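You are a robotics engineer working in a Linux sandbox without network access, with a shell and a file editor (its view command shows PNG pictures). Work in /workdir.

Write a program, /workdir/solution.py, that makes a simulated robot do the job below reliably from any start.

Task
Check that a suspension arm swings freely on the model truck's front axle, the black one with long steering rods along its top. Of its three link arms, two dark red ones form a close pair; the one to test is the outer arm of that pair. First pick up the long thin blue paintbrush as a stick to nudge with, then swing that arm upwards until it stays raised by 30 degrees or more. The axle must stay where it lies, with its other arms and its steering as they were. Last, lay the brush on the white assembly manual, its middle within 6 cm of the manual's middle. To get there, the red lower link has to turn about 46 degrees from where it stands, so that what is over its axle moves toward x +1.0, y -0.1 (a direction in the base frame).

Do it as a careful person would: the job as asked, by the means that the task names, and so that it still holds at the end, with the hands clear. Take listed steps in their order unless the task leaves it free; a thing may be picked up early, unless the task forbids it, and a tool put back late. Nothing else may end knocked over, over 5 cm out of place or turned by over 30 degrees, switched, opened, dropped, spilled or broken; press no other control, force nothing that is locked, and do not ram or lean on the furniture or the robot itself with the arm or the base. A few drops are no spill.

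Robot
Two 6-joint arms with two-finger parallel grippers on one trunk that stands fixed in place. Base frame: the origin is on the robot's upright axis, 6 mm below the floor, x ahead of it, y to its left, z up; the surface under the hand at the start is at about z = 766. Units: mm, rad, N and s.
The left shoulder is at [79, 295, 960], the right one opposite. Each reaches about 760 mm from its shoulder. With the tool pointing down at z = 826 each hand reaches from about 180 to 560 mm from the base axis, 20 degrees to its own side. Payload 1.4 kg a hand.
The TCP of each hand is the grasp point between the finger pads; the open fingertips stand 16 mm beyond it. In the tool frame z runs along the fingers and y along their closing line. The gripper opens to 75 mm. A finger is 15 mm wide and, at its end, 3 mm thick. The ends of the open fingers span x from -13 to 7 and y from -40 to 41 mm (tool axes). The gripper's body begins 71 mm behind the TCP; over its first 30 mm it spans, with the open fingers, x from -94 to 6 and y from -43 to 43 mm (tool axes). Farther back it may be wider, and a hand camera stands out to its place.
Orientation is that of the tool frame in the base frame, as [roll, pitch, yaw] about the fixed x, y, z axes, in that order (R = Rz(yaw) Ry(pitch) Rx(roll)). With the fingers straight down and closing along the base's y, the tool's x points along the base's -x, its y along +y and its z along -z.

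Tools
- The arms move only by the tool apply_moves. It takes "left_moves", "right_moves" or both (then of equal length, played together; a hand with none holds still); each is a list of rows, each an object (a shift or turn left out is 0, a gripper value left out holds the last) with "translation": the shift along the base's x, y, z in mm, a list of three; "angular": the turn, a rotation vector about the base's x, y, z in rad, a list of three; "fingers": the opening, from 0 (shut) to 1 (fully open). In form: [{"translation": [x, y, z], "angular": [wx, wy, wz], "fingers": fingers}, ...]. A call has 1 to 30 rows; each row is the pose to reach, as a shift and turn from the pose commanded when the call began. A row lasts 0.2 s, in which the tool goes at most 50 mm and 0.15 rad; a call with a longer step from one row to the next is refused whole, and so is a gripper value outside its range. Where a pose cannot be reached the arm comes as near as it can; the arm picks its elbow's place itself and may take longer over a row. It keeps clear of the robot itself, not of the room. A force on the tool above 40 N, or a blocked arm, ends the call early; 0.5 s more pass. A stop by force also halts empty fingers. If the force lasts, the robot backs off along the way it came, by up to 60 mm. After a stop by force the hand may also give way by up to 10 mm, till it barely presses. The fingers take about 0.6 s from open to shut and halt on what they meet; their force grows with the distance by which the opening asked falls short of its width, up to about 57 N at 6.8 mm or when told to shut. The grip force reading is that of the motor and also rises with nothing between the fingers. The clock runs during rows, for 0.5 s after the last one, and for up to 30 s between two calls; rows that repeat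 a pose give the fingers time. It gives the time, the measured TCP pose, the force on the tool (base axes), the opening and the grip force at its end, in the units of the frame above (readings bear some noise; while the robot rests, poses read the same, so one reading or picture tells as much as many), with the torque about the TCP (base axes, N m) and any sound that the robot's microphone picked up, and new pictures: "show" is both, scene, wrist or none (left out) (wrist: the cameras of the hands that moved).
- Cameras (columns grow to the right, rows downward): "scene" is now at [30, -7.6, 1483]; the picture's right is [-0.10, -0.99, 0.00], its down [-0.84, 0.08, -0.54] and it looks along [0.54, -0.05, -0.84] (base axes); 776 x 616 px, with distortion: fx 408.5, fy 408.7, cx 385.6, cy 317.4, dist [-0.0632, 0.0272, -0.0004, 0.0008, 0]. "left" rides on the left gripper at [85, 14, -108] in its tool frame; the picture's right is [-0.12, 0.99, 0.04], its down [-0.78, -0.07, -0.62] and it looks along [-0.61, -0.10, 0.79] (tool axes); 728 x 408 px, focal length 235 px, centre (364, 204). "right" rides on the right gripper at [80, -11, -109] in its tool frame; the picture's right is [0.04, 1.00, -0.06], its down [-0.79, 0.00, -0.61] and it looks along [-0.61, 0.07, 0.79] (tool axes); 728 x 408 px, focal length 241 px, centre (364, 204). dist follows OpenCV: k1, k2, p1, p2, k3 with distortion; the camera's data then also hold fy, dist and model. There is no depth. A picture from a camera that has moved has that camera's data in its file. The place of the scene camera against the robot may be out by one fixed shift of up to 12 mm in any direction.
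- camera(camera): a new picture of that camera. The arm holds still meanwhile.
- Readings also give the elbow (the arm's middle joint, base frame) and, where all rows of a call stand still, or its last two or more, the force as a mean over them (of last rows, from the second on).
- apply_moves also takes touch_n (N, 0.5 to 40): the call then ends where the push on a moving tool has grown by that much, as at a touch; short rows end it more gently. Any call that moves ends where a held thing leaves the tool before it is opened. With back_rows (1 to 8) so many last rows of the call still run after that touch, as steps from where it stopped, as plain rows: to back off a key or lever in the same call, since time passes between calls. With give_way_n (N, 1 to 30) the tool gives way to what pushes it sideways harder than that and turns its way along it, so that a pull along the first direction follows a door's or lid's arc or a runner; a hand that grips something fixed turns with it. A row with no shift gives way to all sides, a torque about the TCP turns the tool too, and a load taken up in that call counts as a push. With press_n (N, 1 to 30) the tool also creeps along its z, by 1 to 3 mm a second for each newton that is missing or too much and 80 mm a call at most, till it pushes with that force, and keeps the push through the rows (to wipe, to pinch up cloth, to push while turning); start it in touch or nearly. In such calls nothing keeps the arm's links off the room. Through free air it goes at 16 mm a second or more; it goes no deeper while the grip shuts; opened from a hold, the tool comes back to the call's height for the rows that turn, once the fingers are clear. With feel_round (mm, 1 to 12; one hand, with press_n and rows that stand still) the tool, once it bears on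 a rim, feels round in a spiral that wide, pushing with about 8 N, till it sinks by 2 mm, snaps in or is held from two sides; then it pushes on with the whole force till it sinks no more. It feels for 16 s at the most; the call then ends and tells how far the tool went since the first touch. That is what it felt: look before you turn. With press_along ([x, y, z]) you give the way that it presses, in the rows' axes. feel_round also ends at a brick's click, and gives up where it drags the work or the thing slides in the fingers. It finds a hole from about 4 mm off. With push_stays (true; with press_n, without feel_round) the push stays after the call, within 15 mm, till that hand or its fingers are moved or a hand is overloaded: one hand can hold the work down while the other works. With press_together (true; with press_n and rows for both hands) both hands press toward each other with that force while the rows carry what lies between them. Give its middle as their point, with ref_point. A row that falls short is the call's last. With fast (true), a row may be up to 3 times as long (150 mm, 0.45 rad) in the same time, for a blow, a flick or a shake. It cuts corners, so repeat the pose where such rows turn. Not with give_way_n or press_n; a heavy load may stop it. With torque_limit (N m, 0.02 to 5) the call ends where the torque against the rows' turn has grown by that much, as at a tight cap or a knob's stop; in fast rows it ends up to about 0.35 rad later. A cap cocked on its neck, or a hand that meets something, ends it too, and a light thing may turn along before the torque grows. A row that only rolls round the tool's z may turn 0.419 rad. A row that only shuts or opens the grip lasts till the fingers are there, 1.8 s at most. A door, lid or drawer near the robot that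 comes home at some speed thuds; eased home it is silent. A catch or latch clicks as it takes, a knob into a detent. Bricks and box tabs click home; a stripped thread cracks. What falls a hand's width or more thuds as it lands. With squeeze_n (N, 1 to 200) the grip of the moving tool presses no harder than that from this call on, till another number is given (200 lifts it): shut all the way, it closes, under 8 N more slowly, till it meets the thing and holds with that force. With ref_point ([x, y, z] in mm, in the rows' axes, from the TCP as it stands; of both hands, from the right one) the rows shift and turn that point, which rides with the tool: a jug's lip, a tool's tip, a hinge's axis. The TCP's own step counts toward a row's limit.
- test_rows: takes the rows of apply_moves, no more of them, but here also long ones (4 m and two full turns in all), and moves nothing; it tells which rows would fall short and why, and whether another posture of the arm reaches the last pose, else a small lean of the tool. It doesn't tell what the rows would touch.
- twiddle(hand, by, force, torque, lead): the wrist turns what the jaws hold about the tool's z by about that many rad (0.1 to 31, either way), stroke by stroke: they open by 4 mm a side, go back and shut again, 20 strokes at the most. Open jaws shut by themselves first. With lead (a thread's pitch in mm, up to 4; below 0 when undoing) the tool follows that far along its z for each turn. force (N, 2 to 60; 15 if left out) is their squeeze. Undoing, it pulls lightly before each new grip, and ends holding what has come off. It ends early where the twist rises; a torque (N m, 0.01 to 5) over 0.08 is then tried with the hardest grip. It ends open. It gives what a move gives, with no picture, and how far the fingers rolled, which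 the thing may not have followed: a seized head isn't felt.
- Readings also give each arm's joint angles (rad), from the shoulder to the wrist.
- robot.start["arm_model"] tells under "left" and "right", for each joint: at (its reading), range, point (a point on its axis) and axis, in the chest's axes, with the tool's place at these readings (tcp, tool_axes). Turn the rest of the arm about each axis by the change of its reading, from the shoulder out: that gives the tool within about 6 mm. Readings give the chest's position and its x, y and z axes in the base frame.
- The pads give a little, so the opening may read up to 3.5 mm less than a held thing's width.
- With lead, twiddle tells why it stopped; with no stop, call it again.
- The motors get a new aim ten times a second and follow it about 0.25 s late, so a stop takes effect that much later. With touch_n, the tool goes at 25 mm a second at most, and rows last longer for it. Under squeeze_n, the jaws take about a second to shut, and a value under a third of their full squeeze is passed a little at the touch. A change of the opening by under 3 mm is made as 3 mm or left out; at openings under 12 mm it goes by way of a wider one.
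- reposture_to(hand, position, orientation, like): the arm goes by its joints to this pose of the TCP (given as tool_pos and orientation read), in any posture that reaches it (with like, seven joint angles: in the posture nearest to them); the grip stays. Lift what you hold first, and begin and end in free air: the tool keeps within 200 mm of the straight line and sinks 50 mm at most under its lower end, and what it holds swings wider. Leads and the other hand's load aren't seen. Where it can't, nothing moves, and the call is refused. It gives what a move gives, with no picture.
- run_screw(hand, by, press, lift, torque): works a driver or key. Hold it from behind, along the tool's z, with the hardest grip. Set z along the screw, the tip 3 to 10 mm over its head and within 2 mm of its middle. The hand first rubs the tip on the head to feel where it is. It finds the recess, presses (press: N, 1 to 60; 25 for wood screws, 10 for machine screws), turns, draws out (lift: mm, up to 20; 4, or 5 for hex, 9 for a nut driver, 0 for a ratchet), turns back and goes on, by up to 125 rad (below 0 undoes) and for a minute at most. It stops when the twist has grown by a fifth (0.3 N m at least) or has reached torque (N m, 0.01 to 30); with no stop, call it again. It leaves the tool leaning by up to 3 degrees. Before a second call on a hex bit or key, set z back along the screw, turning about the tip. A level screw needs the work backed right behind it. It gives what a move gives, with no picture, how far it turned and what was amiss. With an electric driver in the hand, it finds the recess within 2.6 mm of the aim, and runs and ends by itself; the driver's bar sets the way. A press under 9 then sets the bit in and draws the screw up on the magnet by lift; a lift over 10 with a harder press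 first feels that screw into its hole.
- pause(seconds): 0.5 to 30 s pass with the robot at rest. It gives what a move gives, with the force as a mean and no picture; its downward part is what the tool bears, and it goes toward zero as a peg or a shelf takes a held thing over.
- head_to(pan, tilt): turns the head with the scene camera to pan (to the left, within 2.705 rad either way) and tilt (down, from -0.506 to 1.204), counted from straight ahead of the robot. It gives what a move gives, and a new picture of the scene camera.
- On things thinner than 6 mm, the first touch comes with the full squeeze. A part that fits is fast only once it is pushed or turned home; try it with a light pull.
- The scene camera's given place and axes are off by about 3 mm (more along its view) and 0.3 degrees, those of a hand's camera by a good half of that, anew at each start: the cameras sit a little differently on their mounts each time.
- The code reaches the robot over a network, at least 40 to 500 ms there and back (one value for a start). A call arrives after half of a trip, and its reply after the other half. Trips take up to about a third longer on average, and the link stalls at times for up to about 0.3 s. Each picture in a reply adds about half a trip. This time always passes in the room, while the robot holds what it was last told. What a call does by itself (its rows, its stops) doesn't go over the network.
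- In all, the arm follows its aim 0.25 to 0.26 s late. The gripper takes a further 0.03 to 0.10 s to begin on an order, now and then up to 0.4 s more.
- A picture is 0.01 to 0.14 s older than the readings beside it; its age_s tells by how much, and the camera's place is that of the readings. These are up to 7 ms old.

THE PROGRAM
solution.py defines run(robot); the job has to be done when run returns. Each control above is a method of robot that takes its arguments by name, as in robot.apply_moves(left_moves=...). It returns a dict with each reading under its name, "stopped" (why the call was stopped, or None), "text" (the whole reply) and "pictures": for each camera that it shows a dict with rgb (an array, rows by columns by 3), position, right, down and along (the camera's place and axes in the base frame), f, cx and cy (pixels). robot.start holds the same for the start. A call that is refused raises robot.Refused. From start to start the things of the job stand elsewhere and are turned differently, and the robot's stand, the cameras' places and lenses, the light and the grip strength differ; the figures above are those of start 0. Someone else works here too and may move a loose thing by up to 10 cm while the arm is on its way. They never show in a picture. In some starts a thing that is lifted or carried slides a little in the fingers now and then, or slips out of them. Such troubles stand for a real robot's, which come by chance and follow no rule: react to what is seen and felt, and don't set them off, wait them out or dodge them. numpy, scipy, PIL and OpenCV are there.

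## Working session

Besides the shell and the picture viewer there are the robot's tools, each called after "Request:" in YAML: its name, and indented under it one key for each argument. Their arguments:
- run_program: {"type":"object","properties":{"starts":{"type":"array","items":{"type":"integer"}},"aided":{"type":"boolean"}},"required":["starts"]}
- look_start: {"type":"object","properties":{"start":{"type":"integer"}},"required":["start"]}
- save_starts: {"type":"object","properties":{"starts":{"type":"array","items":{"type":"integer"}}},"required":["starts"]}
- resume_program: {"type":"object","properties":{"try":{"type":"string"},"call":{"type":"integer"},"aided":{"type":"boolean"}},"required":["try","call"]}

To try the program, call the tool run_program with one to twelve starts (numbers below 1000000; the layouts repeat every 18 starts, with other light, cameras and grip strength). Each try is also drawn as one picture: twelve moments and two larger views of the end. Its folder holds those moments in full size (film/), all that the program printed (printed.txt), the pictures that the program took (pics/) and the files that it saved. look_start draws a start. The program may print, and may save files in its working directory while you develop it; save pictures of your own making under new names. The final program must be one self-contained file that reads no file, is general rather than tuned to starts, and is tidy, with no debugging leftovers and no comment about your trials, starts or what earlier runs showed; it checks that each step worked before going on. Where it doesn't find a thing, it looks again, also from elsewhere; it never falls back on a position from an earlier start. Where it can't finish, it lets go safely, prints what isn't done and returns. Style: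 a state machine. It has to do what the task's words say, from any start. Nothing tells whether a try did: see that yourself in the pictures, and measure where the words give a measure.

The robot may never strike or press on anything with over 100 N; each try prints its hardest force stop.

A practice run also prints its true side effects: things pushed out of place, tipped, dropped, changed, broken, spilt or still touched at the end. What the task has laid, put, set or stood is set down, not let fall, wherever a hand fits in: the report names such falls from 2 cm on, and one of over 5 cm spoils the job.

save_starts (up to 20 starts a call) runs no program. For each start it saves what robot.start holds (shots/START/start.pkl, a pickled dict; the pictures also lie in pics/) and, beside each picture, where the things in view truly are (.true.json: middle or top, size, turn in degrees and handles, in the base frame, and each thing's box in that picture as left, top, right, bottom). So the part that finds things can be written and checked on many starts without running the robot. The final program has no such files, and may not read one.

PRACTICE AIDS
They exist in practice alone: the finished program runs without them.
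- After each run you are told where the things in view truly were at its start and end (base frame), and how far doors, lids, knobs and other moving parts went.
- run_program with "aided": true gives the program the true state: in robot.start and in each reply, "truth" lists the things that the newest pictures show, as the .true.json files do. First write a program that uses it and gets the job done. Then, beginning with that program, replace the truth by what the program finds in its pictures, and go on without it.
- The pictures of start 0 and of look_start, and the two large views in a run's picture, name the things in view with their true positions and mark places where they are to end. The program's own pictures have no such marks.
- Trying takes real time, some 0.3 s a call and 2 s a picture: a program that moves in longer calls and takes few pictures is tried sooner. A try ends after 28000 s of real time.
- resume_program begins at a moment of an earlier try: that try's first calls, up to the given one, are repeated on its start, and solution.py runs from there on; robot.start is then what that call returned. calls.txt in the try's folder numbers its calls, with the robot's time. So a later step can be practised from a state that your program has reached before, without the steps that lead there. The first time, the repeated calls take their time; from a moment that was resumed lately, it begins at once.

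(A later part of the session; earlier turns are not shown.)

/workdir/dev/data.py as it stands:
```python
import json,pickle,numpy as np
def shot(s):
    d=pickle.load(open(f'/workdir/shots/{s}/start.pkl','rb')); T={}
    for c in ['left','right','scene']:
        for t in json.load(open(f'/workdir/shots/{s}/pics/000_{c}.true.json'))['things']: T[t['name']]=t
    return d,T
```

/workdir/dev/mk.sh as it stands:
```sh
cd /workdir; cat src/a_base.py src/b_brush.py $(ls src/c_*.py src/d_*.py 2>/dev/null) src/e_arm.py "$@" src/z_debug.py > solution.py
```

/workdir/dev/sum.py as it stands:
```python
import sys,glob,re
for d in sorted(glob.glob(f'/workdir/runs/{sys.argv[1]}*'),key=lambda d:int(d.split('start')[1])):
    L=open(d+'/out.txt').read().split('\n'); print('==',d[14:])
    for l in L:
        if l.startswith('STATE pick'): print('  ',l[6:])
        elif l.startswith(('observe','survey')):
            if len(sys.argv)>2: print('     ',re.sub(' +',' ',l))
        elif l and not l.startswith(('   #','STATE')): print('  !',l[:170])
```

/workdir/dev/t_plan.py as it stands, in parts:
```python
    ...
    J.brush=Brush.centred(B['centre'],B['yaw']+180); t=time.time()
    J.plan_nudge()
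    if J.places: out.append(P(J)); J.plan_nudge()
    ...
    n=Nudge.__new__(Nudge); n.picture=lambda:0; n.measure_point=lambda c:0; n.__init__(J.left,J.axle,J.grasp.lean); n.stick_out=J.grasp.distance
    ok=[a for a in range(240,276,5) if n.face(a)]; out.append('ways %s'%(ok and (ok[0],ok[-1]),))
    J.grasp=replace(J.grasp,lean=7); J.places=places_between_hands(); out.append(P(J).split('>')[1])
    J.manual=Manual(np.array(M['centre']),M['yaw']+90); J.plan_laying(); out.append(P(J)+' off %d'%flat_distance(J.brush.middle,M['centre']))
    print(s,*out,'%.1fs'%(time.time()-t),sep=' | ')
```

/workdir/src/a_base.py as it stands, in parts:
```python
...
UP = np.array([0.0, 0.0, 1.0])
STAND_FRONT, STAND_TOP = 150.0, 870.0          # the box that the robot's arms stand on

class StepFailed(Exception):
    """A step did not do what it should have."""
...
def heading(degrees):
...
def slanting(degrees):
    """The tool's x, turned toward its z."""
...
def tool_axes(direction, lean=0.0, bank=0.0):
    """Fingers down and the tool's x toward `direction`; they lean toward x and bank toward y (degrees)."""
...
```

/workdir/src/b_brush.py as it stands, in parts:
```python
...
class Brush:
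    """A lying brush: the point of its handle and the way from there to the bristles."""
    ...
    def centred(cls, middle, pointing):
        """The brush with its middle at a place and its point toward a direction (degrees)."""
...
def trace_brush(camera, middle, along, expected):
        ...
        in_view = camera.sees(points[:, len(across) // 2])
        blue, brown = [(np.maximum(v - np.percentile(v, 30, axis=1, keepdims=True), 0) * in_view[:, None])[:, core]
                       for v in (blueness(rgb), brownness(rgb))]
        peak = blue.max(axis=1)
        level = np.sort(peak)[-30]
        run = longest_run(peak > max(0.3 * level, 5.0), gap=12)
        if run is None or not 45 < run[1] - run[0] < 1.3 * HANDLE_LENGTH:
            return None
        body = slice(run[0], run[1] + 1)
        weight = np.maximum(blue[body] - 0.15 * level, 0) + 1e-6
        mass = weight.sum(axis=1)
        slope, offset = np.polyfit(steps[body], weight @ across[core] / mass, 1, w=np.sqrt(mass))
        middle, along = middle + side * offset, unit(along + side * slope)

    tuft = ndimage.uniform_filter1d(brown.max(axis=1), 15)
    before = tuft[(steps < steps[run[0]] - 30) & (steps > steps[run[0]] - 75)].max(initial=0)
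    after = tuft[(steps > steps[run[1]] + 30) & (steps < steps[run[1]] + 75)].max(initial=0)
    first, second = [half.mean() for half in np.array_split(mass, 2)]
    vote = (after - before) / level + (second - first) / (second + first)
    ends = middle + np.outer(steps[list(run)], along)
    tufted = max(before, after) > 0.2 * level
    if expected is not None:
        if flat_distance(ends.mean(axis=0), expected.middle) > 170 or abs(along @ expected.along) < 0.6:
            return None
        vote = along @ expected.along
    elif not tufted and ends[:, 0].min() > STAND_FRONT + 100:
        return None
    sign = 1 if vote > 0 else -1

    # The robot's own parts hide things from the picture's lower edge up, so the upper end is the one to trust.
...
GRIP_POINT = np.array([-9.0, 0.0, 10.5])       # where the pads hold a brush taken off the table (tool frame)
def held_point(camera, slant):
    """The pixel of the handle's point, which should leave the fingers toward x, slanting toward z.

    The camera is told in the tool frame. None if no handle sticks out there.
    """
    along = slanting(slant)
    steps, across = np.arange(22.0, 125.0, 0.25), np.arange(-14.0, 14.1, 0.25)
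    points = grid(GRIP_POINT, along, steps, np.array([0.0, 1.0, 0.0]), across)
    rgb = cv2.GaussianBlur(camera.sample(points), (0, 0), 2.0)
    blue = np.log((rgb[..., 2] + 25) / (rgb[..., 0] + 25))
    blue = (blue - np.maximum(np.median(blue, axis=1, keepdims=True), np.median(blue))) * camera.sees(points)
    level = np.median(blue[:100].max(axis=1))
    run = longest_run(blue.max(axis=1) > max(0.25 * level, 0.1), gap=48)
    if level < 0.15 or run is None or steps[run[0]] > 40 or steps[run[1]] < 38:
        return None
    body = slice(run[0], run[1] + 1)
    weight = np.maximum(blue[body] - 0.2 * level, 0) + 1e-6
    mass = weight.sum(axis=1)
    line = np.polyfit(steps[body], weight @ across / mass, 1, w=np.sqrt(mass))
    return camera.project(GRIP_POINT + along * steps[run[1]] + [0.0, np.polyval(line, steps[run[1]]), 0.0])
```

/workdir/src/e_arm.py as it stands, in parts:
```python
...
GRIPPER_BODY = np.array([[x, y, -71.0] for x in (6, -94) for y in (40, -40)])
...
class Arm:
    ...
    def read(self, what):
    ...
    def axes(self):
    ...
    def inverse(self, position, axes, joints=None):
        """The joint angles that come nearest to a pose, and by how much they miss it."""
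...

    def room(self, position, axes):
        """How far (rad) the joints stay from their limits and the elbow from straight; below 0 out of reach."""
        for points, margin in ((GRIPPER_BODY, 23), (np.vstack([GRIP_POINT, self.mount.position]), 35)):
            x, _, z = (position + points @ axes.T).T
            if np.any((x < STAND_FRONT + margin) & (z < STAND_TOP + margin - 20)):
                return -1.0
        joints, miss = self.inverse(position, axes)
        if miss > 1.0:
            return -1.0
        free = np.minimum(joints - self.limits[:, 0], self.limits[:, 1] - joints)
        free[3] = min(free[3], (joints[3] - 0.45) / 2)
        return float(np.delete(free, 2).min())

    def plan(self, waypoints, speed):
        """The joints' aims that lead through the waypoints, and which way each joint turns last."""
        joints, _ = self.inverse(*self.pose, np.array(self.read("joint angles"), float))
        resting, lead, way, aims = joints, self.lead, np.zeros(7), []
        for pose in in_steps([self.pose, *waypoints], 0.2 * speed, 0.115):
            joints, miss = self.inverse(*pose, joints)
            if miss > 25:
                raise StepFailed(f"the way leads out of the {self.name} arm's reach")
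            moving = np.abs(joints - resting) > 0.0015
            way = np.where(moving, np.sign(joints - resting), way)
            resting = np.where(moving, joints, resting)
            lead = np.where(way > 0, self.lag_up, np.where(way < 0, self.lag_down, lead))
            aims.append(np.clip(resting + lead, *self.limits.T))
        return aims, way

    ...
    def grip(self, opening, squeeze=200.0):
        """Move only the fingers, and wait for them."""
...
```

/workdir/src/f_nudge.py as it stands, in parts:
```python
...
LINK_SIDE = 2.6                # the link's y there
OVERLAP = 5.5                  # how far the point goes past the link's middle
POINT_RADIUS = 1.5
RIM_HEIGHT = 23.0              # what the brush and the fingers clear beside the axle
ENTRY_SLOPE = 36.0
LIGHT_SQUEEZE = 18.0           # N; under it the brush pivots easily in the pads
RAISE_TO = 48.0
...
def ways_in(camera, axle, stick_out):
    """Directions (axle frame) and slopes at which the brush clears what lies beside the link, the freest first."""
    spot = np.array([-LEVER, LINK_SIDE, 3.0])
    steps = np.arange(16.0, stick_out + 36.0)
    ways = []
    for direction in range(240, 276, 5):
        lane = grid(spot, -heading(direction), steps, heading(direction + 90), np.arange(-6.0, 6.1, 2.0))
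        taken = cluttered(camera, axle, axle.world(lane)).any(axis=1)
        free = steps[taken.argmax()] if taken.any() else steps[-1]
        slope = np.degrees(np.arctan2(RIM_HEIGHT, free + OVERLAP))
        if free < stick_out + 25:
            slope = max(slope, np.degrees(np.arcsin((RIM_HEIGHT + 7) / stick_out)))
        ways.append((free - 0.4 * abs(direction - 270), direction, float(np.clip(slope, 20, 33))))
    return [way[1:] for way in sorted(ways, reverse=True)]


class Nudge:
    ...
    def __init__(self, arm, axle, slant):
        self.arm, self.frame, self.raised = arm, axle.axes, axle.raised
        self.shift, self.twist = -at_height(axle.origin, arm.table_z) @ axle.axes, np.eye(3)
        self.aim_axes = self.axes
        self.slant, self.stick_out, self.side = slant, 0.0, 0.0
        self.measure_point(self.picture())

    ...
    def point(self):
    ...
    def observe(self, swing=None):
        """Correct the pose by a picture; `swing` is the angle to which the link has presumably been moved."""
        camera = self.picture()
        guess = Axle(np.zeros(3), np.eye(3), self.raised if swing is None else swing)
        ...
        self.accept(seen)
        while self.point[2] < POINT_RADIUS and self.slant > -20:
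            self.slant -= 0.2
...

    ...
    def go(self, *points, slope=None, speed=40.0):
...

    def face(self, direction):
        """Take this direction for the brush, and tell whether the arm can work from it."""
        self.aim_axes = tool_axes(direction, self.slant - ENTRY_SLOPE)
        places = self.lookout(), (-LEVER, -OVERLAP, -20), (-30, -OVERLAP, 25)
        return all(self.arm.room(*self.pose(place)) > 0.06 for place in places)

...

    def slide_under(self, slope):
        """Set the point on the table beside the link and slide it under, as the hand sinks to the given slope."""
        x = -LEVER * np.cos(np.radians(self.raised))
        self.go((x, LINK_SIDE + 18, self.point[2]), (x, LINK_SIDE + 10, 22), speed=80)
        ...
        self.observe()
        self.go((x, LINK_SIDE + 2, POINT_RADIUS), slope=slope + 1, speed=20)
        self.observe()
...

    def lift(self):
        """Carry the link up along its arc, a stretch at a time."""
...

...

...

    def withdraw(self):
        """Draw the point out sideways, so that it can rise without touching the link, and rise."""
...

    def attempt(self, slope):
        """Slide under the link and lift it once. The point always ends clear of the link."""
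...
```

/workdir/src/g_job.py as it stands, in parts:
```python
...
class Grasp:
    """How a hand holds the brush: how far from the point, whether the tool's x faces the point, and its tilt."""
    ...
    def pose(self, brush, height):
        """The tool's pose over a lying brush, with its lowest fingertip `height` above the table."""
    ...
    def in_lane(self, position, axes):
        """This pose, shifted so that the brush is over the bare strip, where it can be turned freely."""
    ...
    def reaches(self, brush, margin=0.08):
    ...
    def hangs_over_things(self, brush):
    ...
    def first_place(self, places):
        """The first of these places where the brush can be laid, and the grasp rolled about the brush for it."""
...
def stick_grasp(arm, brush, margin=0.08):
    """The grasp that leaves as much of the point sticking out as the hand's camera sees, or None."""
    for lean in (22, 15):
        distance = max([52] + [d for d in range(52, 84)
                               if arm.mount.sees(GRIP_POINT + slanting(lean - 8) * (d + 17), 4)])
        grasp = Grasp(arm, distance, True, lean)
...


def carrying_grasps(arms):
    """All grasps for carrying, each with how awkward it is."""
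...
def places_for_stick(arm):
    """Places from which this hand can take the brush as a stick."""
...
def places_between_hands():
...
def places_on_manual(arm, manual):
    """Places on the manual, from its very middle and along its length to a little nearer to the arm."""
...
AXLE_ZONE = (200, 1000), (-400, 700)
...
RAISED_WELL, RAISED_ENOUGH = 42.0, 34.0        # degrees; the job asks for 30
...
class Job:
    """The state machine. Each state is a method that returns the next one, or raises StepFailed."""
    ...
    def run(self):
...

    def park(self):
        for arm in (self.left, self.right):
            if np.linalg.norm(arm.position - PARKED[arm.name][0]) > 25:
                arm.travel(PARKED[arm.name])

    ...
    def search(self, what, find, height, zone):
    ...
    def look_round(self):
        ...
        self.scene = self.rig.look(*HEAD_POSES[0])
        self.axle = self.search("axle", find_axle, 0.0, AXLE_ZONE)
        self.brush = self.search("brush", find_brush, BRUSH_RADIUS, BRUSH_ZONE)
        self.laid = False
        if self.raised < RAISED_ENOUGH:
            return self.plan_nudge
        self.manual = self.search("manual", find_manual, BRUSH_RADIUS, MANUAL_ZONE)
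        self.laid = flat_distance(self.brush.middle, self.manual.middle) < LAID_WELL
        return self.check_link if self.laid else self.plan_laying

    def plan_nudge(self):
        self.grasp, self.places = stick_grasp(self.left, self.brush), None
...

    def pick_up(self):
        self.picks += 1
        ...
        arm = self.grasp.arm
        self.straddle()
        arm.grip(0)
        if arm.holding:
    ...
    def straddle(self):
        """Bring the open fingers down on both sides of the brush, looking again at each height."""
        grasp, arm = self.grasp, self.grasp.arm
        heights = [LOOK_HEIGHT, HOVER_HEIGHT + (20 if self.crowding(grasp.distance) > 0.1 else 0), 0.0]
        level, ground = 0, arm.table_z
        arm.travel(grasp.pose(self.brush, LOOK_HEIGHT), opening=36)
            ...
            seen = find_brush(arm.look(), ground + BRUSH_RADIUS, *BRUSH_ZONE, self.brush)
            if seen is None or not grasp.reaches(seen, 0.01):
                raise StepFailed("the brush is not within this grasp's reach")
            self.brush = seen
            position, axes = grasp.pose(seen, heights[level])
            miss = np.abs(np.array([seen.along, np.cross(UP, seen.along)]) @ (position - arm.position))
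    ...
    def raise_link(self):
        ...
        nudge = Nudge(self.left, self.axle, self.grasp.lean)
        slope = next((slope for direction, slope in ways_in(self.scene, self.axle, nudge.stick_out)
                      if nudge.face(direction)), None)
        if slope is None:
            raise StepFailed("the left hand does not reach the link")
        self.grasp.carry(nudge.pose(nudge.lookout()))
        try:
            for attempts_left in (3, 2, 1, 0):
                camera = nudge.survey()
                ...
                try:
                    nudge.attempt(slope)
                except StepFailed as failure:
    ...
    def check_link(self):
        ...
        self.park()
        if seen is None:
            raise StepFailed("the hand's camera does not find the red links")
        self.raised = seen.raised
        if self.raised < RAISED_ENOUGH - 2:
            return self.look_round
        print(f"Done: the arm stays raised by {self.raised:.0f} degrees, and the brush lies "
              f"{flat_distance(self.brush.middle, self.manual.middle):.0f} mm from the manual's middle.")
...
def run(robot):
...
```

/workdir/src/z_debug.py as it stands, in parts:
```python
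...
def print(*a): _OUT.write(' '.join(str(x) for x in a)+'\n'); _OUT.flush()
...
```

```bash
cd /workdir && python - <<'E'
def sub(p,*pairs):
    s=open(p).read()
    for a,b in pairs:
        assert s.count(a)==1,(p,a,s.count(a)); s=s.replace(a,b)
    open(p,'w').write(s)
open('dev/ed.py','w').write('''def sub(p,*pairs):
    p='/workdir/src/'+p; s=open(p).read()
    for a,b in pairs:
        assert s.count(a)==1,(p,a,s.count(a)); s=s.replace(a,b)
    open(p,'w').write(s)
def between(p,a,b,new):
    p='/workdir/src/'+p; s=open(p).read(); i=s.index(a); j=s.index(b,i) if b else len(s)
    open(p,'w').write(s[:i]+new+s[j:])
''')
exec(open('dev/ed.py').read())
sub('b_brush.py',
("    vote = (after - before) / level + (second - first) / (second + first)\n","    vote = (min(after, level) - min(before, level)) / level + 2 * (second - first) / (second + first)\n"),
("> 0.2 * level\n    if exp","> 0.4 * level\n    if exp"),
('''    body = slice(run[0], run[1] + 1)
    weight = np.maximum(blue[body] - 0.2 * level, 0) + 1e-6
''','''    end = blue[run[1] - 40:run[1] - 8]
    if np.median((end > 0.5 * end.max(axis=1, keepdims=True)).sum(axis=1)) * 0.25 > 5.5:
        return None
    body = slice(run[0], run[1] + 1)
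    weight = np.maximum(blue[body] - 0.2 * level, 0) + 1e-6
'''),
("None if no handle sticks out there.","None if no thin blue end sticks out there."))
between('e_arm.py','    def room(self','    def plan(self','''    def room(self, position, axes):
        """The least room at a pose: of the joints (rad) and between hand and stand (dm). Below 0 out of reach."""
        gap = np.inf
        for points, margin in ((GRIPPER_BODY, 21), (np.vstack([GRIP_POINT, self.mount.position]), 32)):
            x, _, z = (position + points @ axes.T).T
            gap = min(gap, np.maximum(x - STAND_FRONT, z - STAND_TOP).min() - margin)
        if gap < 0:
            return -1.0
        joints, miss = self.inverse(position, axes)
        free = np.minimum(joints - self.limits[:, 0], self.limits[:, 1] - joints)
        free[3] = min(free[3], (joints[3] - 0.45) / 2)         # the elbow is not to straighten
        return -1.0 if miss > 1.0 else min(np.delete(free, 2).min(), gap / 100)

''')
sub('a_base.py',("150.0, 870.0","150.0, 850.0"))
sub('f_nudge.py',
("ENTRY_SLOPE = 36.0\n","PRESS_ANGLE = 15.0             # degrees by which the table makes the brush pivot, so that it surely touches\n"),
('''    def face(self, direction):
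        """Take this direction for the brush, and tell whether the arm can work from it."""
        self.aim_axes = tool_axes(direction, self.slant - ENTRY_SLOPE)
''','''    def face(self, direction, slope):
        """Take this way in for the brush, and tell whether the arm can work from it."""
        self.way = direction, slope
        self.aim_axes = tool_axes(direction, max(self.slant - slope - PRESS_ANGLE, -36.0))
'''),
("np.clip(slope, 20, 33)","np.clip(slope, 20, 31)"),
("    def slide_under(self, slope):\n","    def slide_under(self):\n"),
('''as the hand sinks to the given slope."""
        x =''','''as the hand sinks."""
        slope = self.way[1]
        x ='''),
("        self.aim_axes = self.axes\n","        self.aim_axes, self.way = self.axes, None\n"),
("self.slant > -20","self.slant > -30"))
between('f_nudge.py','        self.go((x, LINK_SIDE + 2, POINT_RADIUS)','    def lift','''        link_at = self.shift[1]
        for _ in range(8):
            y = self.point[1]
            if self.shift[1] - link_at > 3.5:
                raise StepFailed("the brush pushes the link aside")
            if -3.5 < y - (LINK_SIDE - OVERLAP) < 1.5:
                return self.arm.grip(0)
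            ahead = max(LINK_SIDE - OVERLAP - 0.5, min(y - 5.5, LINK_SIDE + 2))
            self.go((x, ahead, POINT_RADIUS), slope=max(slope, self.slope - 2), speed=18)
            self.observe()
        raise StepFailed("the brush does not get under the link")

''')
between('f_nudge.py','    def attempt',None,'''    def attempt(self):
        """Slide under the link and lift it once. The point always ends clear of the link."""
        try:
            self.slide_under()
            self.lift()
        finally:
            if self.arm.holding:
                self.arm.grip(0)
                self.withdraw()
                self.face(*self.way)

''')
sub('g_job.py',
("for lean in (22, 15):","for lean in (14, 8):"),
("slanting(lean - 8) * (d + 17)","slanting(lean - PRESS_ANGLE) * (d + 14)"),
('''        self.axle = self.search("axle", find_axle, 0.0, AXLE_ZONE)
''',''),
('''            return self.plan_nudge
''','''            self.axle = self.search("axle", find_axle, 0.0, AXLE_ZONE)
            return self.choose_grasp
'''),
("else self.plan_laying","else self.choose_grasp"),
('''        self.straddle()
''','''        self.park(but=arm)
        if not self.straddle():
            return self.choose_grasp
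'''),
('''    def park(self):
        for arm in (self.left, self.right):
            if np''','''    def park(self, but=None):
        for arm in (self.left, self.right):
            if arm is not but and np'''),
('''looking again at each height."""''','''looking again at each height.

        False if the brush turns out to lie where this grasp does not reach.
        """'''),
('''            if seen is None or not grasp.reaches(seen, 0.01):
                raise StepFailed("the brush is not within this grasp's reach")
            self.brush = seen
''','''            if seen is None:
                raise StepFailed("the hand's camera does not find the brush")
            self.brush = seen
            if not grasp.reaches(seen, 0.0):
                return False
'''),
('''        slope = next((slope for direction, slope in ways_in(self.scene, self.axle, nudge.stick_out)
                      if nudge.face(direction)), None)
        if slope is None:
''','''        if not any(nudge.face(*way) for way in ways_in(self.scene, self.axle, nudge.stick_out)):
'''),
("nudge.attempt(slope)","nudge.attempt()"),
("for attempts_left in (3, 2, 1, 0):","for attempts_left in (2, 1, 0):"))
between('g_job.py','    def plan_nudge','    def pick_up','''    def choose_grasp(self):
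        """Take the brush as a stick, or else by the soundest grasp that brings it to where it is needed next."""
        if self.raised < RAISED_ENOUGH:
            self.grasp, self.places = stick_grasp(self.left, self.brush), None
            if self.grasp is not None and self.crowding(self.grasp.distance) < 0.02:
                return self.pick_up
            ready = places_for_stick(self.left)
            places = {self.left: ready, self.right: ready + places_between_hands()}
        else:
            places = {self.right: places_on_manual(self.right, self.manual) + places_between_hands(),
                      self.left: places_between_hands()}
        crowding = functools.cache(self.crowding)
        grasps = sorted(carrying_grasps(places), key=lambda option: option[1] + 12 * crowding(option[0].distance))
        for doubt in (0, 7, 20):       # a brush close to the stand may lie farther from it than it seems
            brush = Brush(self.brush.point + doubt * heading(0), self.brush.along)
            for grasp, _ in grasps:
                if not grasp.hangs_over_things(brush) and grasp.reaches(brush) and grasp.first_place(places[grasp.arm]):
                    self.grasp, self.places, self.brush = grasp, places[grasp.arm], brush
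                    return self.pick_up
        raise StepFailed("neither hand reaches the brush")

''')
E
sed -i 's/J.plan_nudge()/J.choose_grasp()/g; s/J.plan_laying()/J.raised=48; J.choose_grasp()/; s/n.face(a)/n.face(a,31)/' dev/t_plan.py; python dev/t_plan.py | cut -d'|' -f1,3- | cut -c1-150 | awk 'NR%3==0'; python dev/t_plan.py | grep -o "ways ([0-9, ]*)" | sort | uniq -c; bash dev/mk.sh src/f_nudge.py src/g_job.py
```

```text
2 | l d60 1 l14 b0 | ways (240, 270) | b0 (285,10) 100 | r d118 0 l0 b0 ->b0 (464,-162) 91 off 0 | 0.0s
5 | l d75 1 l14 b0 | ways (240, 275) | b0 (285,10) 100 | r d118 0 l0 b0 ->b0 (534,-254) 355 off 0 | 0.1s
8 | l d72 1 l14 b0 | ways (240, 275) | b0 (285,10) 100 | r d118 0 l0 b0 ->b0 (488,-201) 343 off 0 | 0.1s
11 | l d76 1 l8 b0 | ways (240, 265) | b0 (285,10) 100 | r d118 0 l0 b0 ->b0 (566,-218) 125 off 14 | 0.6s
14 | l d81 1 l14 b0 | ways (240, 275) | b0 (285,10) 100 | r d118 0 l0 b0 ->b0 (473,-259) 1 off 0 | 0.1s
17 | l d78 1 l14 b0 | ways (240, 275) | b0 (285,10) 100 | r d118 0 l0 b0 ->b0 (519,-239) 92 off 0 | 0.1s
      2 ways (240, 265)
      7 ways (240, 270)
      9 ways (240, 275)
```

Request:
run_program:
  starts: [14,2,7,13]
  aided: true

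```text
start 14: the program ran to its end; ended at 289 s after 151 calls; force stops 0; side effects: none; picture: runs/012_start14/film.png
truly, at the start (base frame, mm): grease brush middle [238.0, -77.0, 762.0], turned -99.0 degrees; red lower link middle [498.0, 266.0, 765.0], turned to -0.8 degrees (shut 0.0, open 53.0); assembly manual middle [473.0, -259.0, 760.0], turned -89.0 degrees; loop strap length middle [556.0, 2.0, 814.0], turned to -0.0 degrees (shut 0.0, open 75.0); loop strap length middle [554.0, 8.0, 809.0], turned to -0.0 degrees (shut 0.0, open 75.0); loop strap length middle [552.0, 11.0, 800.0], turned to -0.1 degrees (shut 0.0, open 75.0); link bracket middle [527.0, 6.0, 762.0], turned -40.0 degrees; loop strap length middle [550.0, 11.0, 790.0], turned to -0.1 degrees (shut 0.0, open 75.0); loop strap length middle [550.0, 11.0, 777.0], turned to -0.0 degrees (shut 0.0, open 75.0); servo lead middle [511.0, 66.0, 762.0]; manual page middle [473.0, -259.0, 763.0], its own corners [[332.0, -155.0, 764.0], [337.0, -370.0, 763.0], [615.0, -363.0, 763.0], [610.0, -149.0, 764.0]], 100% lying open; hook strap length middle [598.0, -20.0, 820.0], turned to -0.0 degrees (shut 0.0, open 75.0); hook strap middle [604.0, -23.0, 836.0], turned to -0.0 degrees (shut 0.0, open 75.0); hook strap length middle [591.0, -18.0, 803.0], turned to -0.0 degrees (shut 0.0, open 75.0); red upper link middle [500.0, 240.0, 775.0], turned to -0.6 degrees (shut 0.0, open 55.0); battery tray middle [563.0, 21.0, 780.0], turned -124.0 degrees
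truly, at the end (base frame, mm): grease brush middle [238.0, -77.0, 762.0], turned -99.0 degrees; red lower link middle [498.0, 266.0, 765.0], turned to -0.8 degrees (shut 0.0, open 53.0); assembly manual middle [473.0, -259.0, 760.0], turned -89.0 degrees; steering wheel middle [410.0, -690.0, 904.0], turned to -0.0 degrees (shut 0.0, open 35.0); receiver box middle [410.0, -582.0, 783.0], turned -83.0 degrees; upper case spine middle [467.0, 447.0, 765.0], turned to 0.2 degrees (shut 0.0, open 100.0); bit handle middle [492.0, 426.0, 774.0], turned 130.0 degrees; tool case middle [510.0, 397.0, 767.0], turned -50.0 degrees; tool case lid middle [511.0, 394.0, 762.0], turned to 0.2 degrees (shut 0.0, open 100.0); throttle trigger middle [422.0, -732.0, 860.0], turned to -0.0 degrees (shut 0.0, open 22.0); hex bit middle [526.0, 419.0, 770.0], turned 130.0 degrees; hex bit middle [533.0, 410.0, 770.0], turned 130.0 degrees; radio transmitter middle [446.0, -726.0, 865.0], turned -166.0 degrees; servo horn middle [560.0, -475.0, 800.0], turned to 25.0 degrees (shut 0.0, open 90.0); hex bit middle [541.0, 402.0, 770.0], turned 130.0 degrees; spare servo middle [551.0, -473.0, 777.0], turned -47.0 degrees
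truly, parts that move: red lower link turns from 0 (shut) to 53 (open) degrees: -0.8 at the start, -0.8 to -0.8 on the way, -0.8 at the end; loop strap length turns from 0 (shut) to 75 (open) degrees: -0 at the start, -0 to -0 on the way, -0 at the end; loop strap length turns from 0 (shut) to 75 (open) degrees: -0 at the start, -0 to -0 on the way, -0 at the end; loop strap length turns from 0 (shut) to 75 (open) degrees: -0.1 at the start, -0.1 to -0.1 on the way, -0.1 at the end; loop strap length turns from 0 (shut) to 75 (open) degrees: -0.1 at the start, -0.1 to -0.1 on the way, -0.1 at the end; loop strap length turns from 0 (shut) to 75 (open) degrees: -0 at the start, -0 to -0 on the way, -0 at the end; hook strap length turns from 0 (shut) to 75 (open) degrees: -0 at the start, -0 to -0 on the way, -0 at the end; hook strap turns from 0 (shut) to 75 (open) degrees: -0 at the start, -0 to -0 on the way, -0 at the end

start 2: the program ran to its end; ended at 239 s after 143 calls; force stops 0; side effects: none; picture: runs/012_start2/film.png
truly, at the start (base frame, mm): grease brush middle [254.0, 111.0, 762.0], turned -111.0 degrees; red lower link middle [424.0, 327.0, 765.0], turned to -0.8 degrees (shut 0.0, open 53.0); assembly manual middle [464.0, -162.0, 760.0], turned 1.0 degrees; tool case middle [416.0, 458.0, 766.0], turned -76.0 degrees; tool case lid middle [416.0, 455.0, 762.0], turned to 0.2 degrees (shut 0.0, open 100.0); bit handle middle [413.0, 491.0, 773.0], turned 104.0 degrees; hex bit middle [446.0, 438.0, 769.0], turned 104.0 degrees; hex bit middle [449.0, 428.0, 769.0], turned 104.0 degrees; hex bit middle [445.0, 449.0, 769.0], turned 104.0 degrees; hex bit middle [442.0, 459.0, 769.0], turned 104.0 degrees; hex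 bit middle [453.0, 417.0, 769.0], turned 104.0 degrees; hex bit middle [440.0, 470.0, 769.0], turned 104.0 degrees; red upper link middle [431.0, 302.0, 775.0], turned to -0.6 degrees (shut 0.0, open 55.0); upper case spine middle [401.0, 520.0, 764.0], turned to 0.2 degrees (shut 0.0, open 100.0); right front stub shaft middle [485.0, 394.0, 774.0], turned to 0.0 degrees (shut 0.0, open 360.0); right steering knuckle middle [488.0, 378.0, 778.0], turned to 0.0 degrees (shut 0.0, open 32.0)
truly, at the end (base frame, mm): grease brush middle [211.0, 181.0, 762.0], turned -121.0 degrees; red lower link middle [424.0, 327.0, 765.0], turned to -0.8 degrees (shut 0.0, open 53.0); assembly manual middle [464.0, -162.0, 760.0], turned 1.0 degrees; bit handle middle [413.0, 491.0, 773.0], turned 104.0 degrees; upper case spine middle [401.0, 520.0, 764.0], turned to 0.2 degrees (shut 0.0, open 100.0); tool case middle [416.0, 458.0, 766.0], turned -76.0 degrees; tool case lid middle [416.0, 455.0, 762.0], turned to 0.2 degrees (shut 0.0, open 100.0); hex bit middle [440.0, 470.0, 769.0], turned 104.0 degrees; hex bit middle [442.0, 459.0, 769.0], turned 104.0 degrees; hex bit middle [445.0, 449.0, 769.0], turned 104.0 degrees; hex bit middle [446.0, 438.0, 769.0], turned 104.0 degrees; hex bit middle [449.0, 428.0, 769.0], turned 104.0 degrees; hex bit middle [453.0, 417.0, 769.0], turned 104.0 degrees; radio switch middle [534.0, -603.0, 943.0], turned to -24.0 degrees (shut -24.0, open 24.0); red upper link middle [431.0, 302.0, 775.0], turned to -0.6 degrees (shut 0.0, open 55.0); right steering knuckle middle [488.0, 378.0, 778.0], turned to 0.0 degrees (shut 0.0, open 32.0)
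truly, parts that move: red lower link turns from 0 (shut) to 53 (open) degrees: -0.8 at the start, -0.8 to -0.8 on the way, -0.8 at the end; tool case lid turns from 0 (shut) to 100 (open) degrees: 0.2 at the start, 0.2 to 0.2 on the way, 0.2 at the end; red upper link turns from 0 (shut) to 55 (open) degrees: -0.6 at the start, -0.6 to -0.6 on the way, -0.6 at the end; upper case spine turns from 0 (shut) to 100 (open) degrees: 0.2 at the start, 0.2 to 0.2 on the way, 0.2 at the end; right front stub shaft turns from 0 (shut) to 360 (open) degrees: 0 at the start, 0 to 0 on the way, 0 at the end; right steering knuckle turns from 0 (shut) to 32 (open) degrees: 0 at the start, 0 to 0 on the way, 0 at the end; loop strap length turns from 0 (shut) to 75 (open) degrees: -0 at the start, -0.1 to -0 on the way, -0 at the end; radio switch turns from -24 (shut) to 24 (open) degrees: -24 at the start, -24 to -24 on the way, -24 at the end

start 7: the program ran to its end; ended at 61 s after 48 calls; force stops 0; side effects: none; picture: runs/012_start7/film.png
truly, at the start (base frame, mm): grease brush middle [183.0, 44.0, 757.0], turned 113.0 degrees; red lower link middle [493.0, 282.0, 760.0], turned to -0.8 degrees (shut 0.0, open 53.0); assembly manual middle [537.0, -230.0, 755.0], turned 86.0 degrees; link bracket middle [502.0, -51.0, 757.0], turned -29.0 degrees; loop strap middle [526.0, 31.0, 798.0], turned to -0.0 degrees (shut 0.0, open 75.0); loop strap length middle [532.0, 41.0, 805.0], turned to -0.0 degrees (shut 0.0, open 75.0); loop strap length middle [537.0, 50.0, 809.0], turned to -0.0 degrees (shut 0.0, open 75.0); hook strap middle [563.0, 8.0, 830.0], turned to -0.0 degrees (shut 0.0, open 75.0); hook strap length middle [560.0,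 13.0, 815.0], turned to -0.0 degrees (shut 0.0, open 75.0); hook strap length middle [556.0, 20.0, 798.0], turned to -0.0 degrees (shut 0.0, open 75.0); hook strap length middle [554.0, 24.0, 784.0], turned to -0.0 degrees (shut 0.0, open 75.0); red upper link middle [495.0, 257.0, 769.0], turned to -0.6 degrees (shut 0.0, open 55.0); hook strap length middle [554.0, 27.0, 772.0], turned to -0.0 degrees (shut 0.0, open 75.0); front lower link middle [493.0, 220.0, 767.0], turned to -0.7 degrees (shut 0.0, open 45.0); hex bit middle [472.0, 383.0, 765.0], turned 23.0 degrees; drag link middle [559.0, 214.0, 801.0], turned to 0.4 degrees (shut 0.0, open -70.0)
truly, at the end (base frame, mm): grease brush middle [183.0, 44.0, 757.0], turned 113.0 degrees; red lower link middle [493.0, 282.0, 760.0], turned to -0.8 degrees (shut 0.0, open 53.0); assembly manual middle [537.0, -230.0, 755.0], turned 86.0 degrees; hex bit middle [472.0, 383.0, 765.0], turned 23.0 degrees; hex bit middle [483.0, 388.0, 765.0], turned 23.0 degrees; hex bit middle [493.0, 394.0, 765.0], turned 23.0 degrees; link bracket middle [502.0, -51.0, 757.0], turned -29.0 degrees; tool case middle [509.0, 429.0, 762.0], turned -157.0 degrees; hex bit middle [505.0, 397.0, 765.0], turned 23.0 degrees; tool case lid middle [506.0, 428.0, 757.0], turned to 0.2 degrees (shut 0.0, open 100.0); hex bit middle [515.0, 402.0, 765.0], turned 23.0 degrees; hex bit middle [526.0, 406.0, 765.0], turned 23.0 degrees; bit handle middle [543.0, 438.0, 769.0], turned 23.0 degrees; loop strap middle [526.0, 31.0, 798.0], turned to -0.0 degrees (shut 0.0, open 75.0); loop strap length middle [532.0, 41.0, 805.0], turned to -0.0 degrees (shut 0.0, open 75.0); manual page middle [537.0, -230.0, 758.0], its own corners [[669.0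, -345.0, 758.0], [682.0, -131.0, 758.0], [405.0, -114.0, 758.0], [391.0, -328.0, 758.0]], 100% lying open
truly, parts that move: red lower link turns from 0 (shut) to 53 (open) degrees: -0.8 at the start, -0.8 to -0.8 on the way, -0.8 at the end; loop strap turns from 0 (shut) to 75 (open) degrees: -0 at the start, -0 to -0 on the way, -0 at the end; loop strap length turns from 0 (shut) to 75 (open) degrees: -0 at the start, -0 to -0 on the way, -0 at the end; loop strap length turns from 0 (shut) to 75 (open) degrees: -0 at the start, -0 to -0 on the way, -0 at the end; hook strap turns from 0 (shut) to 75 (open) degrees: -0 at the start, -0 to -0 on the way, -0 at the end; hook strap length turns from 0 (shut) to 75 (open) degrees: -0 at the start, -0 to -0 on the way, -0 at the end; hook strap length turns from 0 (shut) to 75 (open) degrees: -0 at the start, -0 to -0 on the way, -0 at the end; hook strap length turns from 0 (shut) to 75 (open) degrees: -0 at the start, -0 to -0 on the way, -0 at the end

start 13: the program ran to its end; ended at 176 s after 151 calls; force stops 0; side effects: none; picture: runs/012_start13/film.png
truly, at the start (base frame, mm): grease brush middle [238.0, -38.0, 770.0], turned -163.0 degrees; red lower link middle [467.0, 249.0, 774.0], turned to -0.8 degrees (shut 0.0, open 53.0); assembly manual middle [456.0, -276.0, 768.0], turned 77.0 degrees; red upper link middle [470.0, 223.0, 783.0], turned to -0.6 degrees (shut 0.0, open 55.0); front lower link middle [470.0, 187.0, 780.0], turned to -0.6 degrees (shut 0.0, open 45.0); tie rod middle [541.0, 202.0, 810.0], turned to -0.0 degrees (shut 0.0, open 33.0); drag link middle [536.0, 183.0, 815.0], turned to 0.4 degrees (shut 0.0, open -70.0); right steering knuckle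 middle [538.0, 289.0, 786.0], turned to 0.0 degrees (shut 0.0, open 32.0); front axle middle [529.0, 204.0, 783.0], turned 87.0 degrees; right front stub shaft middle [538.0, 306.0, 782.0], turned to 0.0 degrees (shut 0.0, open 360.0); link bracket middle [423.0, -47.0, 770.0], turned -107.0 degrees; left steering knuckle middle [530.0, 117.0, 786.0], turned to 0.0 degrees (shut 0.0, open 32.0); servo plug middle [514.0, 86.0, 769.0], turned 69.0 degrees; tool case middle [548.0, 427.0, 774.0], turned -56.0 degrees; tool case lid middle [549.0, 424.0, 770.0], turned to 0.2 degrees (shut 0.0, open 100.0); loop strap length middle [523.0, -41.0, 822.0], turned to -0.0 degrees (shut 0.0, open 75.0)
truly, at the end (base frame, mm): grease brush middle [238.0, -38.0, 770.0], turned -163.0 degrees; red lower link middle [467.0, 249.0, 774.0], turned to -0.8 degrees (shut 0.0, open 53.0); assembly manual middle [456.0, -276.0, 768.0], turned 77.0 degrees; receiver box middle [462.0, -573.0, 791.0], turned -33.0 degrees; receiver switch middle [468.0, -601.0, 791.0], turned to -24.0 degrees (shut -24.0, open 24.0); upper case spine middle [513.0, 479.0, 772.0], turned to 0.2 degrees (shut 0.0, open 100.0); bit handle middle [534.0, 456.0, 781.0], turned 124.0 degrees; radio transmitter middle [477.0, -722.0, 873.0], turned -64.0 degrees; manual page middle [456.0, -276.0, 771.0], its own corners [[566.0, -413.0, 772.0], [616.0, -204.0, 771.0], [345.0, -140.0, 771.0], [296.0, -349.0, 772.0]], 100% lying open; tool case middle [548.0, 427.0, 774.0], turned -56.0 degrees; tool case lid middle [549.0, 424.0, 770.0], turned to 0.2 degrees (shut 0.0, open 100.0); hex bit middle [566.0, 446.0, 778.0], turned 124.0 degrees; hex bit middle [571.0, 436.0, 778.0], turned 124.0 degrees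; red upper link middle [470.0, 223.0, 783.0], turned to -0.6 degrees (shut 0.0, open 55.0); hex bit middle [578.0, 428.0, 778.0], turned 124.0 degrees; right steering knuckle middle [538.0, 289.0, 786.0], turned to 0.0 degrees (shut 0.0, open 32.0)
truly, parts that move: red lower link turns from 0 (shut) to 53 (open) degrees: -0.8 at the start, -0.8 to -0.8 on the way, -0.8 at the end; red upper link turns from 0 (shut) to 55 (open) degrees: -0.6 at the start, -0.6 to -0.6 on the way, -0.6 at the end; front lower link turns from 0 (shut) to 45 (open) degrees: -0.6 at the start, -0.6 to -0.6 on the way, -0.6 at the end; tie rod turns from 0 (shut) to 33 (open) degrees: -0 at the start, -0 to -0 on the way, -0 at the end; drag link turns from 0 (shut) to -70 (open) degrees: 0.4 at the start, 0.4 to 0.4 on the way, 0.4 at the end; right steering knuckle turns from 0 (shut) to 32 (open) degrees: 0 at the start, 0 to 0 on the way, 0 at the end; right front stub shaft turns from 0 (shut) to 360 (open) degrees: 0 at the start, 0 to 0 on the way, 0 at the end; left steering knuckle turns from 0 (shut) to 32 (open) degrees: 0 at the start, 0 to 0 on the way, 0 at the end
```

```bash
cd /workdir && python dev/sum.py 012
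```

```text
== 012_start2
   pick_up left d60 True lean 14 0.0 stick brush [252.1 114.  768.7] -111
   pick_up left d80 False lean 15 0  brush [194.9 159.5 768.7] -121
   pick_up left d118 False lean 15 10  brush [210.6 172.7 760.5] -119
   pick_up left d118 False lean 15 10  brush [209.8 174.9 763.7] -120
   pick_up left d118 False lean 15 10  brush [209.8 175.  764.2] -120
   pick_up left d118 False lean 15 10  brush [210.  174.9 764.1] -120
   pick_up left d118 False lean 15 10  brush [209.5 174.4 764.1] -120
   pick_up left d118 False lean 15 10  brush [209.7 174.6 764.1] -120
   pick_up left d118 False lean 15 10  brush [209.7 174.6 764. ] -120
   pick_up left d118 False lean 15 10  brush [209.8 174.6 764.2] -120
   pick_up left d118 False lean 15 10  brush [209.8 174.3 764. ] -120
   pick_up left d118 False lean 15 10  brush [210.3 175.1 763.9] -120
   pick_up left d118 False lean 15 10  brush [210.  174.9 764.1] -120
   pick_up left d118 False lean 15 10  brush [209.9 174.8 764.1] -120
   pick_up left d100 False lean 15 0  brush [210.  174.9 764.4] -120
   pick_up left d118 False lean 15 10  brush [210.3 173.9 761. ] -119
   pick_up left d118 False lean 15 10  brush [210.3 175.4 764. ] -120
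   pick_up left d100 False lean 15 0  brush [209.9 174.9 764.4] -120
   pick_up left d118 False lean 15 10  brush [210.6 174.1 761.2] -119
   pick_up left d118 False lean 15 10  brush [210.2 175.5 763.9] -120
   pick_up left d118 False lean 15 10  brush [209.7 174.6 764.2] -120
  ! Not done: the outer red arm is not raised by 30 degrees.
  ! Not done: the brush does not lie on the manual.
== 012_start7
   pick_up left d45 False lean 0 -10  brush [186.3  50.6 768.7] 112
   pick_up right d80 True lean -30 10  brush [179.8  25.5 766.5] 109
  ! pick_up: the hand's camera does not find the brush
  ! look_round: the right arm does not get where it should
  ! look_round: the right arm does not get where it should
  ! look_round: the right arm does not get where it should
  ! look_round: the right arm does not get where it should
  ! look_round: the right arm does not get where it should
  ! look_round: the right arm does not get where it should
  ! look_round: the right arm does not get where it should
  ! look_round: the right arm does not get where it should
  ! look_round: the right arm does not get where it should
  ! look_round: the right arm does not get where it should
  ! look_round: the right arm does not get where it should
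  ! look_round: the right arm does not get where it should
  ! look_round: the right arm does not get where it should
  ! give_up: the right arm does not get where it should
  ! Not done: the outer red arm is not raised by 30 degrees.
  ! Not done: the brush does not lie on the manual.
== 012_start13
   pick_up left d118 False lean 15 0  brush [240.9 -36.4 768.7] -163
   pick_up left d118 False lean 15 0  brush [227.2 -41.8 772.1] -161
   pick_up left d118 False lean 15 0  brush [229.6 -40.6 772.4] -160
   pick_up left d118 False lean 15 0  brush [228.  -41.9 772.7] -161
   pick_up left d118 False lean 15 0  brush [228.9 -41.2 772.4] -160
   pick_up left d118 False lean 15 0  brush [228.2 -41.5 772.4] -161
   pick_up left d118 False lean 15 0  brush [227.7 -41.5 772.7] -161
   pick_up left d118 False lean 15 0  brush [228.8 -41.2 772.7] -161
   pick_up left d118 False lean 15 0  brush [228.5 -41.6 772.6] -161
   pick_up left d118 False lean 15 0  brush [228.5 -41.5 772.4] -161
   pick_up left d118 False lean 15 0  brush [227.8 -41.5 772.2] -161
   pick_up left d118 False lean 15 0  brush [228.6 -41.1 772.2] -161
   pick_up left d118 False lean 15 0  brush [227.8 -41.5 772.5] -161
   pick_up left d118 False lean 15 0  brush [227.8 -41.7 772.3] -161
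   pick_up left d118 False lean 15 0  brush [228.4 -41.1 772.4] -160
   pick_up left d118 False lean 15 0  brush [228.4 -41.3 772.6] -161
   pick_up left d118 False lean 15 0  brush [230.1 -40.4 772.3] -160
   pick_up left d118 False lean 15 0  brush [228.1 -41.4 772.7] -161
   pick_up left d118 False lean 15 0  brush [228.3 -41.1 772.4] -161
   pick_up left d118 False lean 15 0  brush [228.5 -41.3 772.5] -160
   pick_up left d118 False lean 15 0  brush [227.9 -41.6 772.5] -161
  ! Not done: the outer red arm is not raised by 30 degrees.
  ! Not done: the brush does not lie on the manual.
== 012_start14
   pick_up left d81 True lean 14 0.0 stick brush [241.5 -82.3 768.7] -99
   pick_up left d118 True lean 0 -10  brush [ 221.  -102.7  768.7] -100
   pick_up right d118 False lean 0 0  brush [ 222.6 -107.8  769.3] -102
   pick_up left d81 True lean 14 0.0 stick brush [232.8 -73.9 762.3] -101
   pick_up left d118 True lean 0 -10  brush [ 221.1 -102.8  769.3] -100
   pick_up right d118 False lean 0 0  brush [ 223.8 -108.5  769.1] -101
   pick_up left d81 True lean 14 0.0 stick brush [232.7 -74.4 762.5] -101
   pick_up left d118 True lean 0 -10  brush [ 221.  -103.5  769.1] -100
   pick_up right d118 False lean 0 0  brush [ 223.3 -109.   769.2] -102
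   pick_up left d81 True lean 14 0.0 stick brush [232.8 -74.4 762.6] -101
   pick_up left d118 True lean 0 -10  brush [ 221.1 -102.8  769.2] -100
   pick_up right d118 False lean 0 0  brush [ 222.6 -108.1  769.5] -102
   pick_up left d81 True lean 14 0.0 stick brush [232.5 -73.3 762.6] -101
   pick_up left d118 True lean 0 -10  brush [ 221.3 -102.2  769.5] -100
   pick_up right d118 False lean 0 0  brush [ 223.5 -107.8  769. ] -101
   pick_up left d81 True lean 14 0.0 stick brush [232.2 -73.6 762.5] -101
   pick_up left d118 True lean 0 -10  brush [ 221. -103.  769.] -100
   pick_up right d118 False lean 0 0  brush [ 223.6 -108.   769.2] -101
   pick_up left d81 True lean 14 0.0 stick brush [232.5 -73.5 762.5] -101
   pick_up left d118 True lean 0 -10  brush [ 221.1 -103.1  769.2] -100
   pick_up right d100 False lean 0 0  brush [ 221.4 -108.2  769.5] -102
  ! Not done: the outer red arm is not raised by 30 degrees.
  ! Not done: the brush does not lie on the manual.
```

```bash
cd /workdir && grep -v pic runs/012_start7/out.txt | sed -n 4,14p | sed 's/ B \[.*//' | cut -c1-150; cat > /tmp/d.py <<'E'
import sys,time,pickle; sys.path.insert(0,'dev')
from data import *
for f in ('a_base','b_brush','c_axle','d_manual','e_arm','f_nudge','g_job'): exec(open(f'src/{f}.py').read())
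np.set_printoptions(precision=2,suppress=True,linewidth=160)
class R: pass
r=R(); r.start=shot(2)[0]; J=Job(r); L=J.left
print(L.limits.T, L.points, L.hinges,sep='\n')
b=Brush.centred((210,175),60)
for g in (Grasp(L,118,False,15,10),Grasp(L,100,False,15,0),Grasp(L,80,False,0,0),Grasp(L,62,True,0,0),Grasp(L,62,False,0,10)):
    for p in (g.pose(b,-12),g.pose(b,70),g.in_lane(*g.pose(b,30))): print(g.distance,p[0],'%.2f'%L.room(*p),*L.inverse(*p))
LL=pickle.load(open('runs/012_start7/log.pkl','rb'))
for i in range(6,13): print(i,LL[i][0],LL[i][2].get('right_joint angles'))
E
python /tmp/d.py; ls runs/012_start7/pics/*.png runs/012_start13/pics/00*.png | tr '\n' ' '
```

```text
   #4 l t 14.1 at [207.7  -5.4 870.2] err [-2.  -2.3 20.4] [-0.1 -0.2  0.2] F [-0.1, -0.4, 1.1] w 36.1 0.0
   #6 l t 15.8 at [205.8 -31.8 820.6] err [ 3.5 -3.2 12.8] [-0.5 -0.1  0.3] F [-0.3, 0.5, 0.0] w 36.1 0.1
   #8 l t 18.2 at [200.3 -24.3 777.6] err [-1.1  4.6  9.8] [0.4 0.1 0.2] F [0.0, -0.7, 1.7] w 36.1 0.1
   #10 l t 19.4 at [198.6 -20.5 776.9] err [-1.7  3.8  7.3] [ 0.6  0.3 -0.1] F [1.1, -1.6, -0.4] w 36.1 0.1
   #11 l t 25.5 at [ 266.2  469.3 1000. ] err [-3.8 -0.7 20. ] [-0.1  0.4  0. ] F [3.6, 2.7, 1.1] w 36.1 0.0
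   #12 r t 31.9 at [194.9 -17.4 873.7] err [-0.7 -0.2 22.6] [-0.7  0.3  0.1] F [-0.7, 0.0, 1.7] w 36.1 0.1
   #14 r t 33.6 at [196.1  -9.5 825.5] err [-2.7 -4.4 16.4] [-1.   0.4 -0.2] F [-0.1, -0.4, 1.6] w 36.1 0.1
   #16 r t 34.8 at [190.7 -17.5 826. ] err [-10.1 -13.4  56.9] [-2.7  1.7  0. ] F [1.1, 1.2, -2.5] w 36.1 0.1
   #18 r t 35.8 at [190.3 -18.1 833.7] err [ -0.4  -0.6 -20.3] [-0.2  0.2 -0. ] F [-0.6, -0.3, -1.9] w 36.1 0.1
   #19 r t 36.8 at [196.2 -25.4 807.7] err [-17.5   1.4  -1.4] [-2.2  1.4  0.3] F [-0.8, -0.5, 2.3] w 36.1 0.1
STATE recover
[[-2.58 -1.54  0.    0.03 -1.54  0.03 -2.06]
 [ 3.02  2.06  0.    3.05  1.54  3.11  2.06]]
[[  60.1  299.9  919.1]
 [  79.1  306.2  960. ]
 [  79.1  306.2  960. ]
 [ 126.1  321.9 1219.3]
 [ 359.4  399.6 1163.3]
 [ 397.   412.2 1089.4]
 [ 359.5  400.  1054. ]]
[[ 0.    0.   -1.  ]
 [-0.32  0.95  0.  ]
 [ 0.    0.    0.  ]
 [-0.32  0.95  0.  ]
 [-0.32  0.95  0.  ]
 [ 0.95  0.32  0.  ]
 [ 0.   -0.01  1.  ]]
118 [206.14 163.98 770.53] 0.12 [0.34 0.36 0.   2.49 0.51 1.34 1.39] 0.00020344995364006752
118 [206.14 163.98 852.53] 0.25 [0.34 0.07 0.   2.39 0.91 1.34 1.39] 0.022147552152102526
118 [281.14 163.98 812.53] 0.71 [0.26 0.42 0.   2.13 0.83 1.36 1.3 ] 0.00010210669857595765
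100 [213.26 180.65 770.82] 0.12 [0.23 0.25 0.   2.63 0.34 1.32 1.26] 0.0003204523979760395
100 [213.26 180.65 852.82] 0.34 [ 0.23 -0.07  0.    2.5   0.78  1.32  1.26] 0.006926006902529867
100 [288.26 180.65 812.82] 0.76 [0.17 0.31 0.   2.27 0.65 1.33 1.2 ] 0.011732035479748916
80 [221.75 195.35 768.  ] -1.00 [0.35 0.15 0.   2.66 0.33 1.57 1.39] 0.00037050920997110993
80 [221.75 195.35 850.  ] 0.44 [ 0.35 -0.15  0.    2.51  0.79  1.57  1.39] 0.018497022253767075
80 [296.75 195.35 810.  ] 0.69 [0.25 0.22 0.   2.31 0.61 1.57 1.3 ] 0.009076592490306063
62 [239.75 226.53 768.  ] -1.00 [ 0.62  0.14  0.    2.67  0.33  1.57 -1.48] 0.0005485600956820417
62 [239.75 226.53 850.  ] 0.50 [ 0.62 -0.16  0.    2.52  0.79  1.57 -1.48] 0.0001256702873288091
62 [314.75 226.53 810.  ] 0.41 [ 0.45  0.19  0.    2.35  0.6   1.57 -1.65] 0.0012786420762345811
62 [232.33 210.03 767.76] 0.21 [0.29 0.3  0.   2.48 0.53 1.61 1.34] 8.246537762735756e-05
62 [232.33 210.03 849.76] 0.53 [0.29 0.04 0.   2.35 0.92 1.61 1.34] 0.009077910482180283
62 [307.33 210.03 809.76] 0.72 [0.22 0.38 0.   2.11 0.82 1.62 1.27] 0.009151000680918304
6 apply_moves [-0.651, 0.155, 0.0, 1.662, 1.326, 1.573, -0.211]
7 camera None
8 apply_moves [-0.651, 0.155, 0.0, 1.662, 1.326, 1.573, -0.211]
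9 camera None
10 apply_moves [-0.651, 0.155, 0.0, 1.662, 1.326, 1.573, -0.211]
11 apply_moves [-0.651, 0.155, 0.0, 1.662, 1.326, 1.573, -0.211]
12 apply_moves [0.955, 0.18, 0.0, 2.08, 0.7, 1.056, -0.853]
runs/012_start13/pics/000_left.png runs/012_start13/pics/000_right.png runs/012_start13/pics/000_scene.png runs/012_start13/pics/004_scene.png runs/012_start13/pics/007_left.png runs/012_start13/pics/009_left.png runs/012_start7/pics/000_left.png runs/012_start7/pics/000_right.png runs/012_start7/pics/000_scene.png runs/012_start7/pics/004_scene.png runs/012_start7/pics/007_left.png runs/012_start7/pics/009_left.png runs/012_start7/pics/011_left.png runs/012_start7/pics/018_right.png runs/012_start7/pics/020_right.png runs/012_start7/pics/022_right.png runs/012_start7/pics/025_right.png 
```

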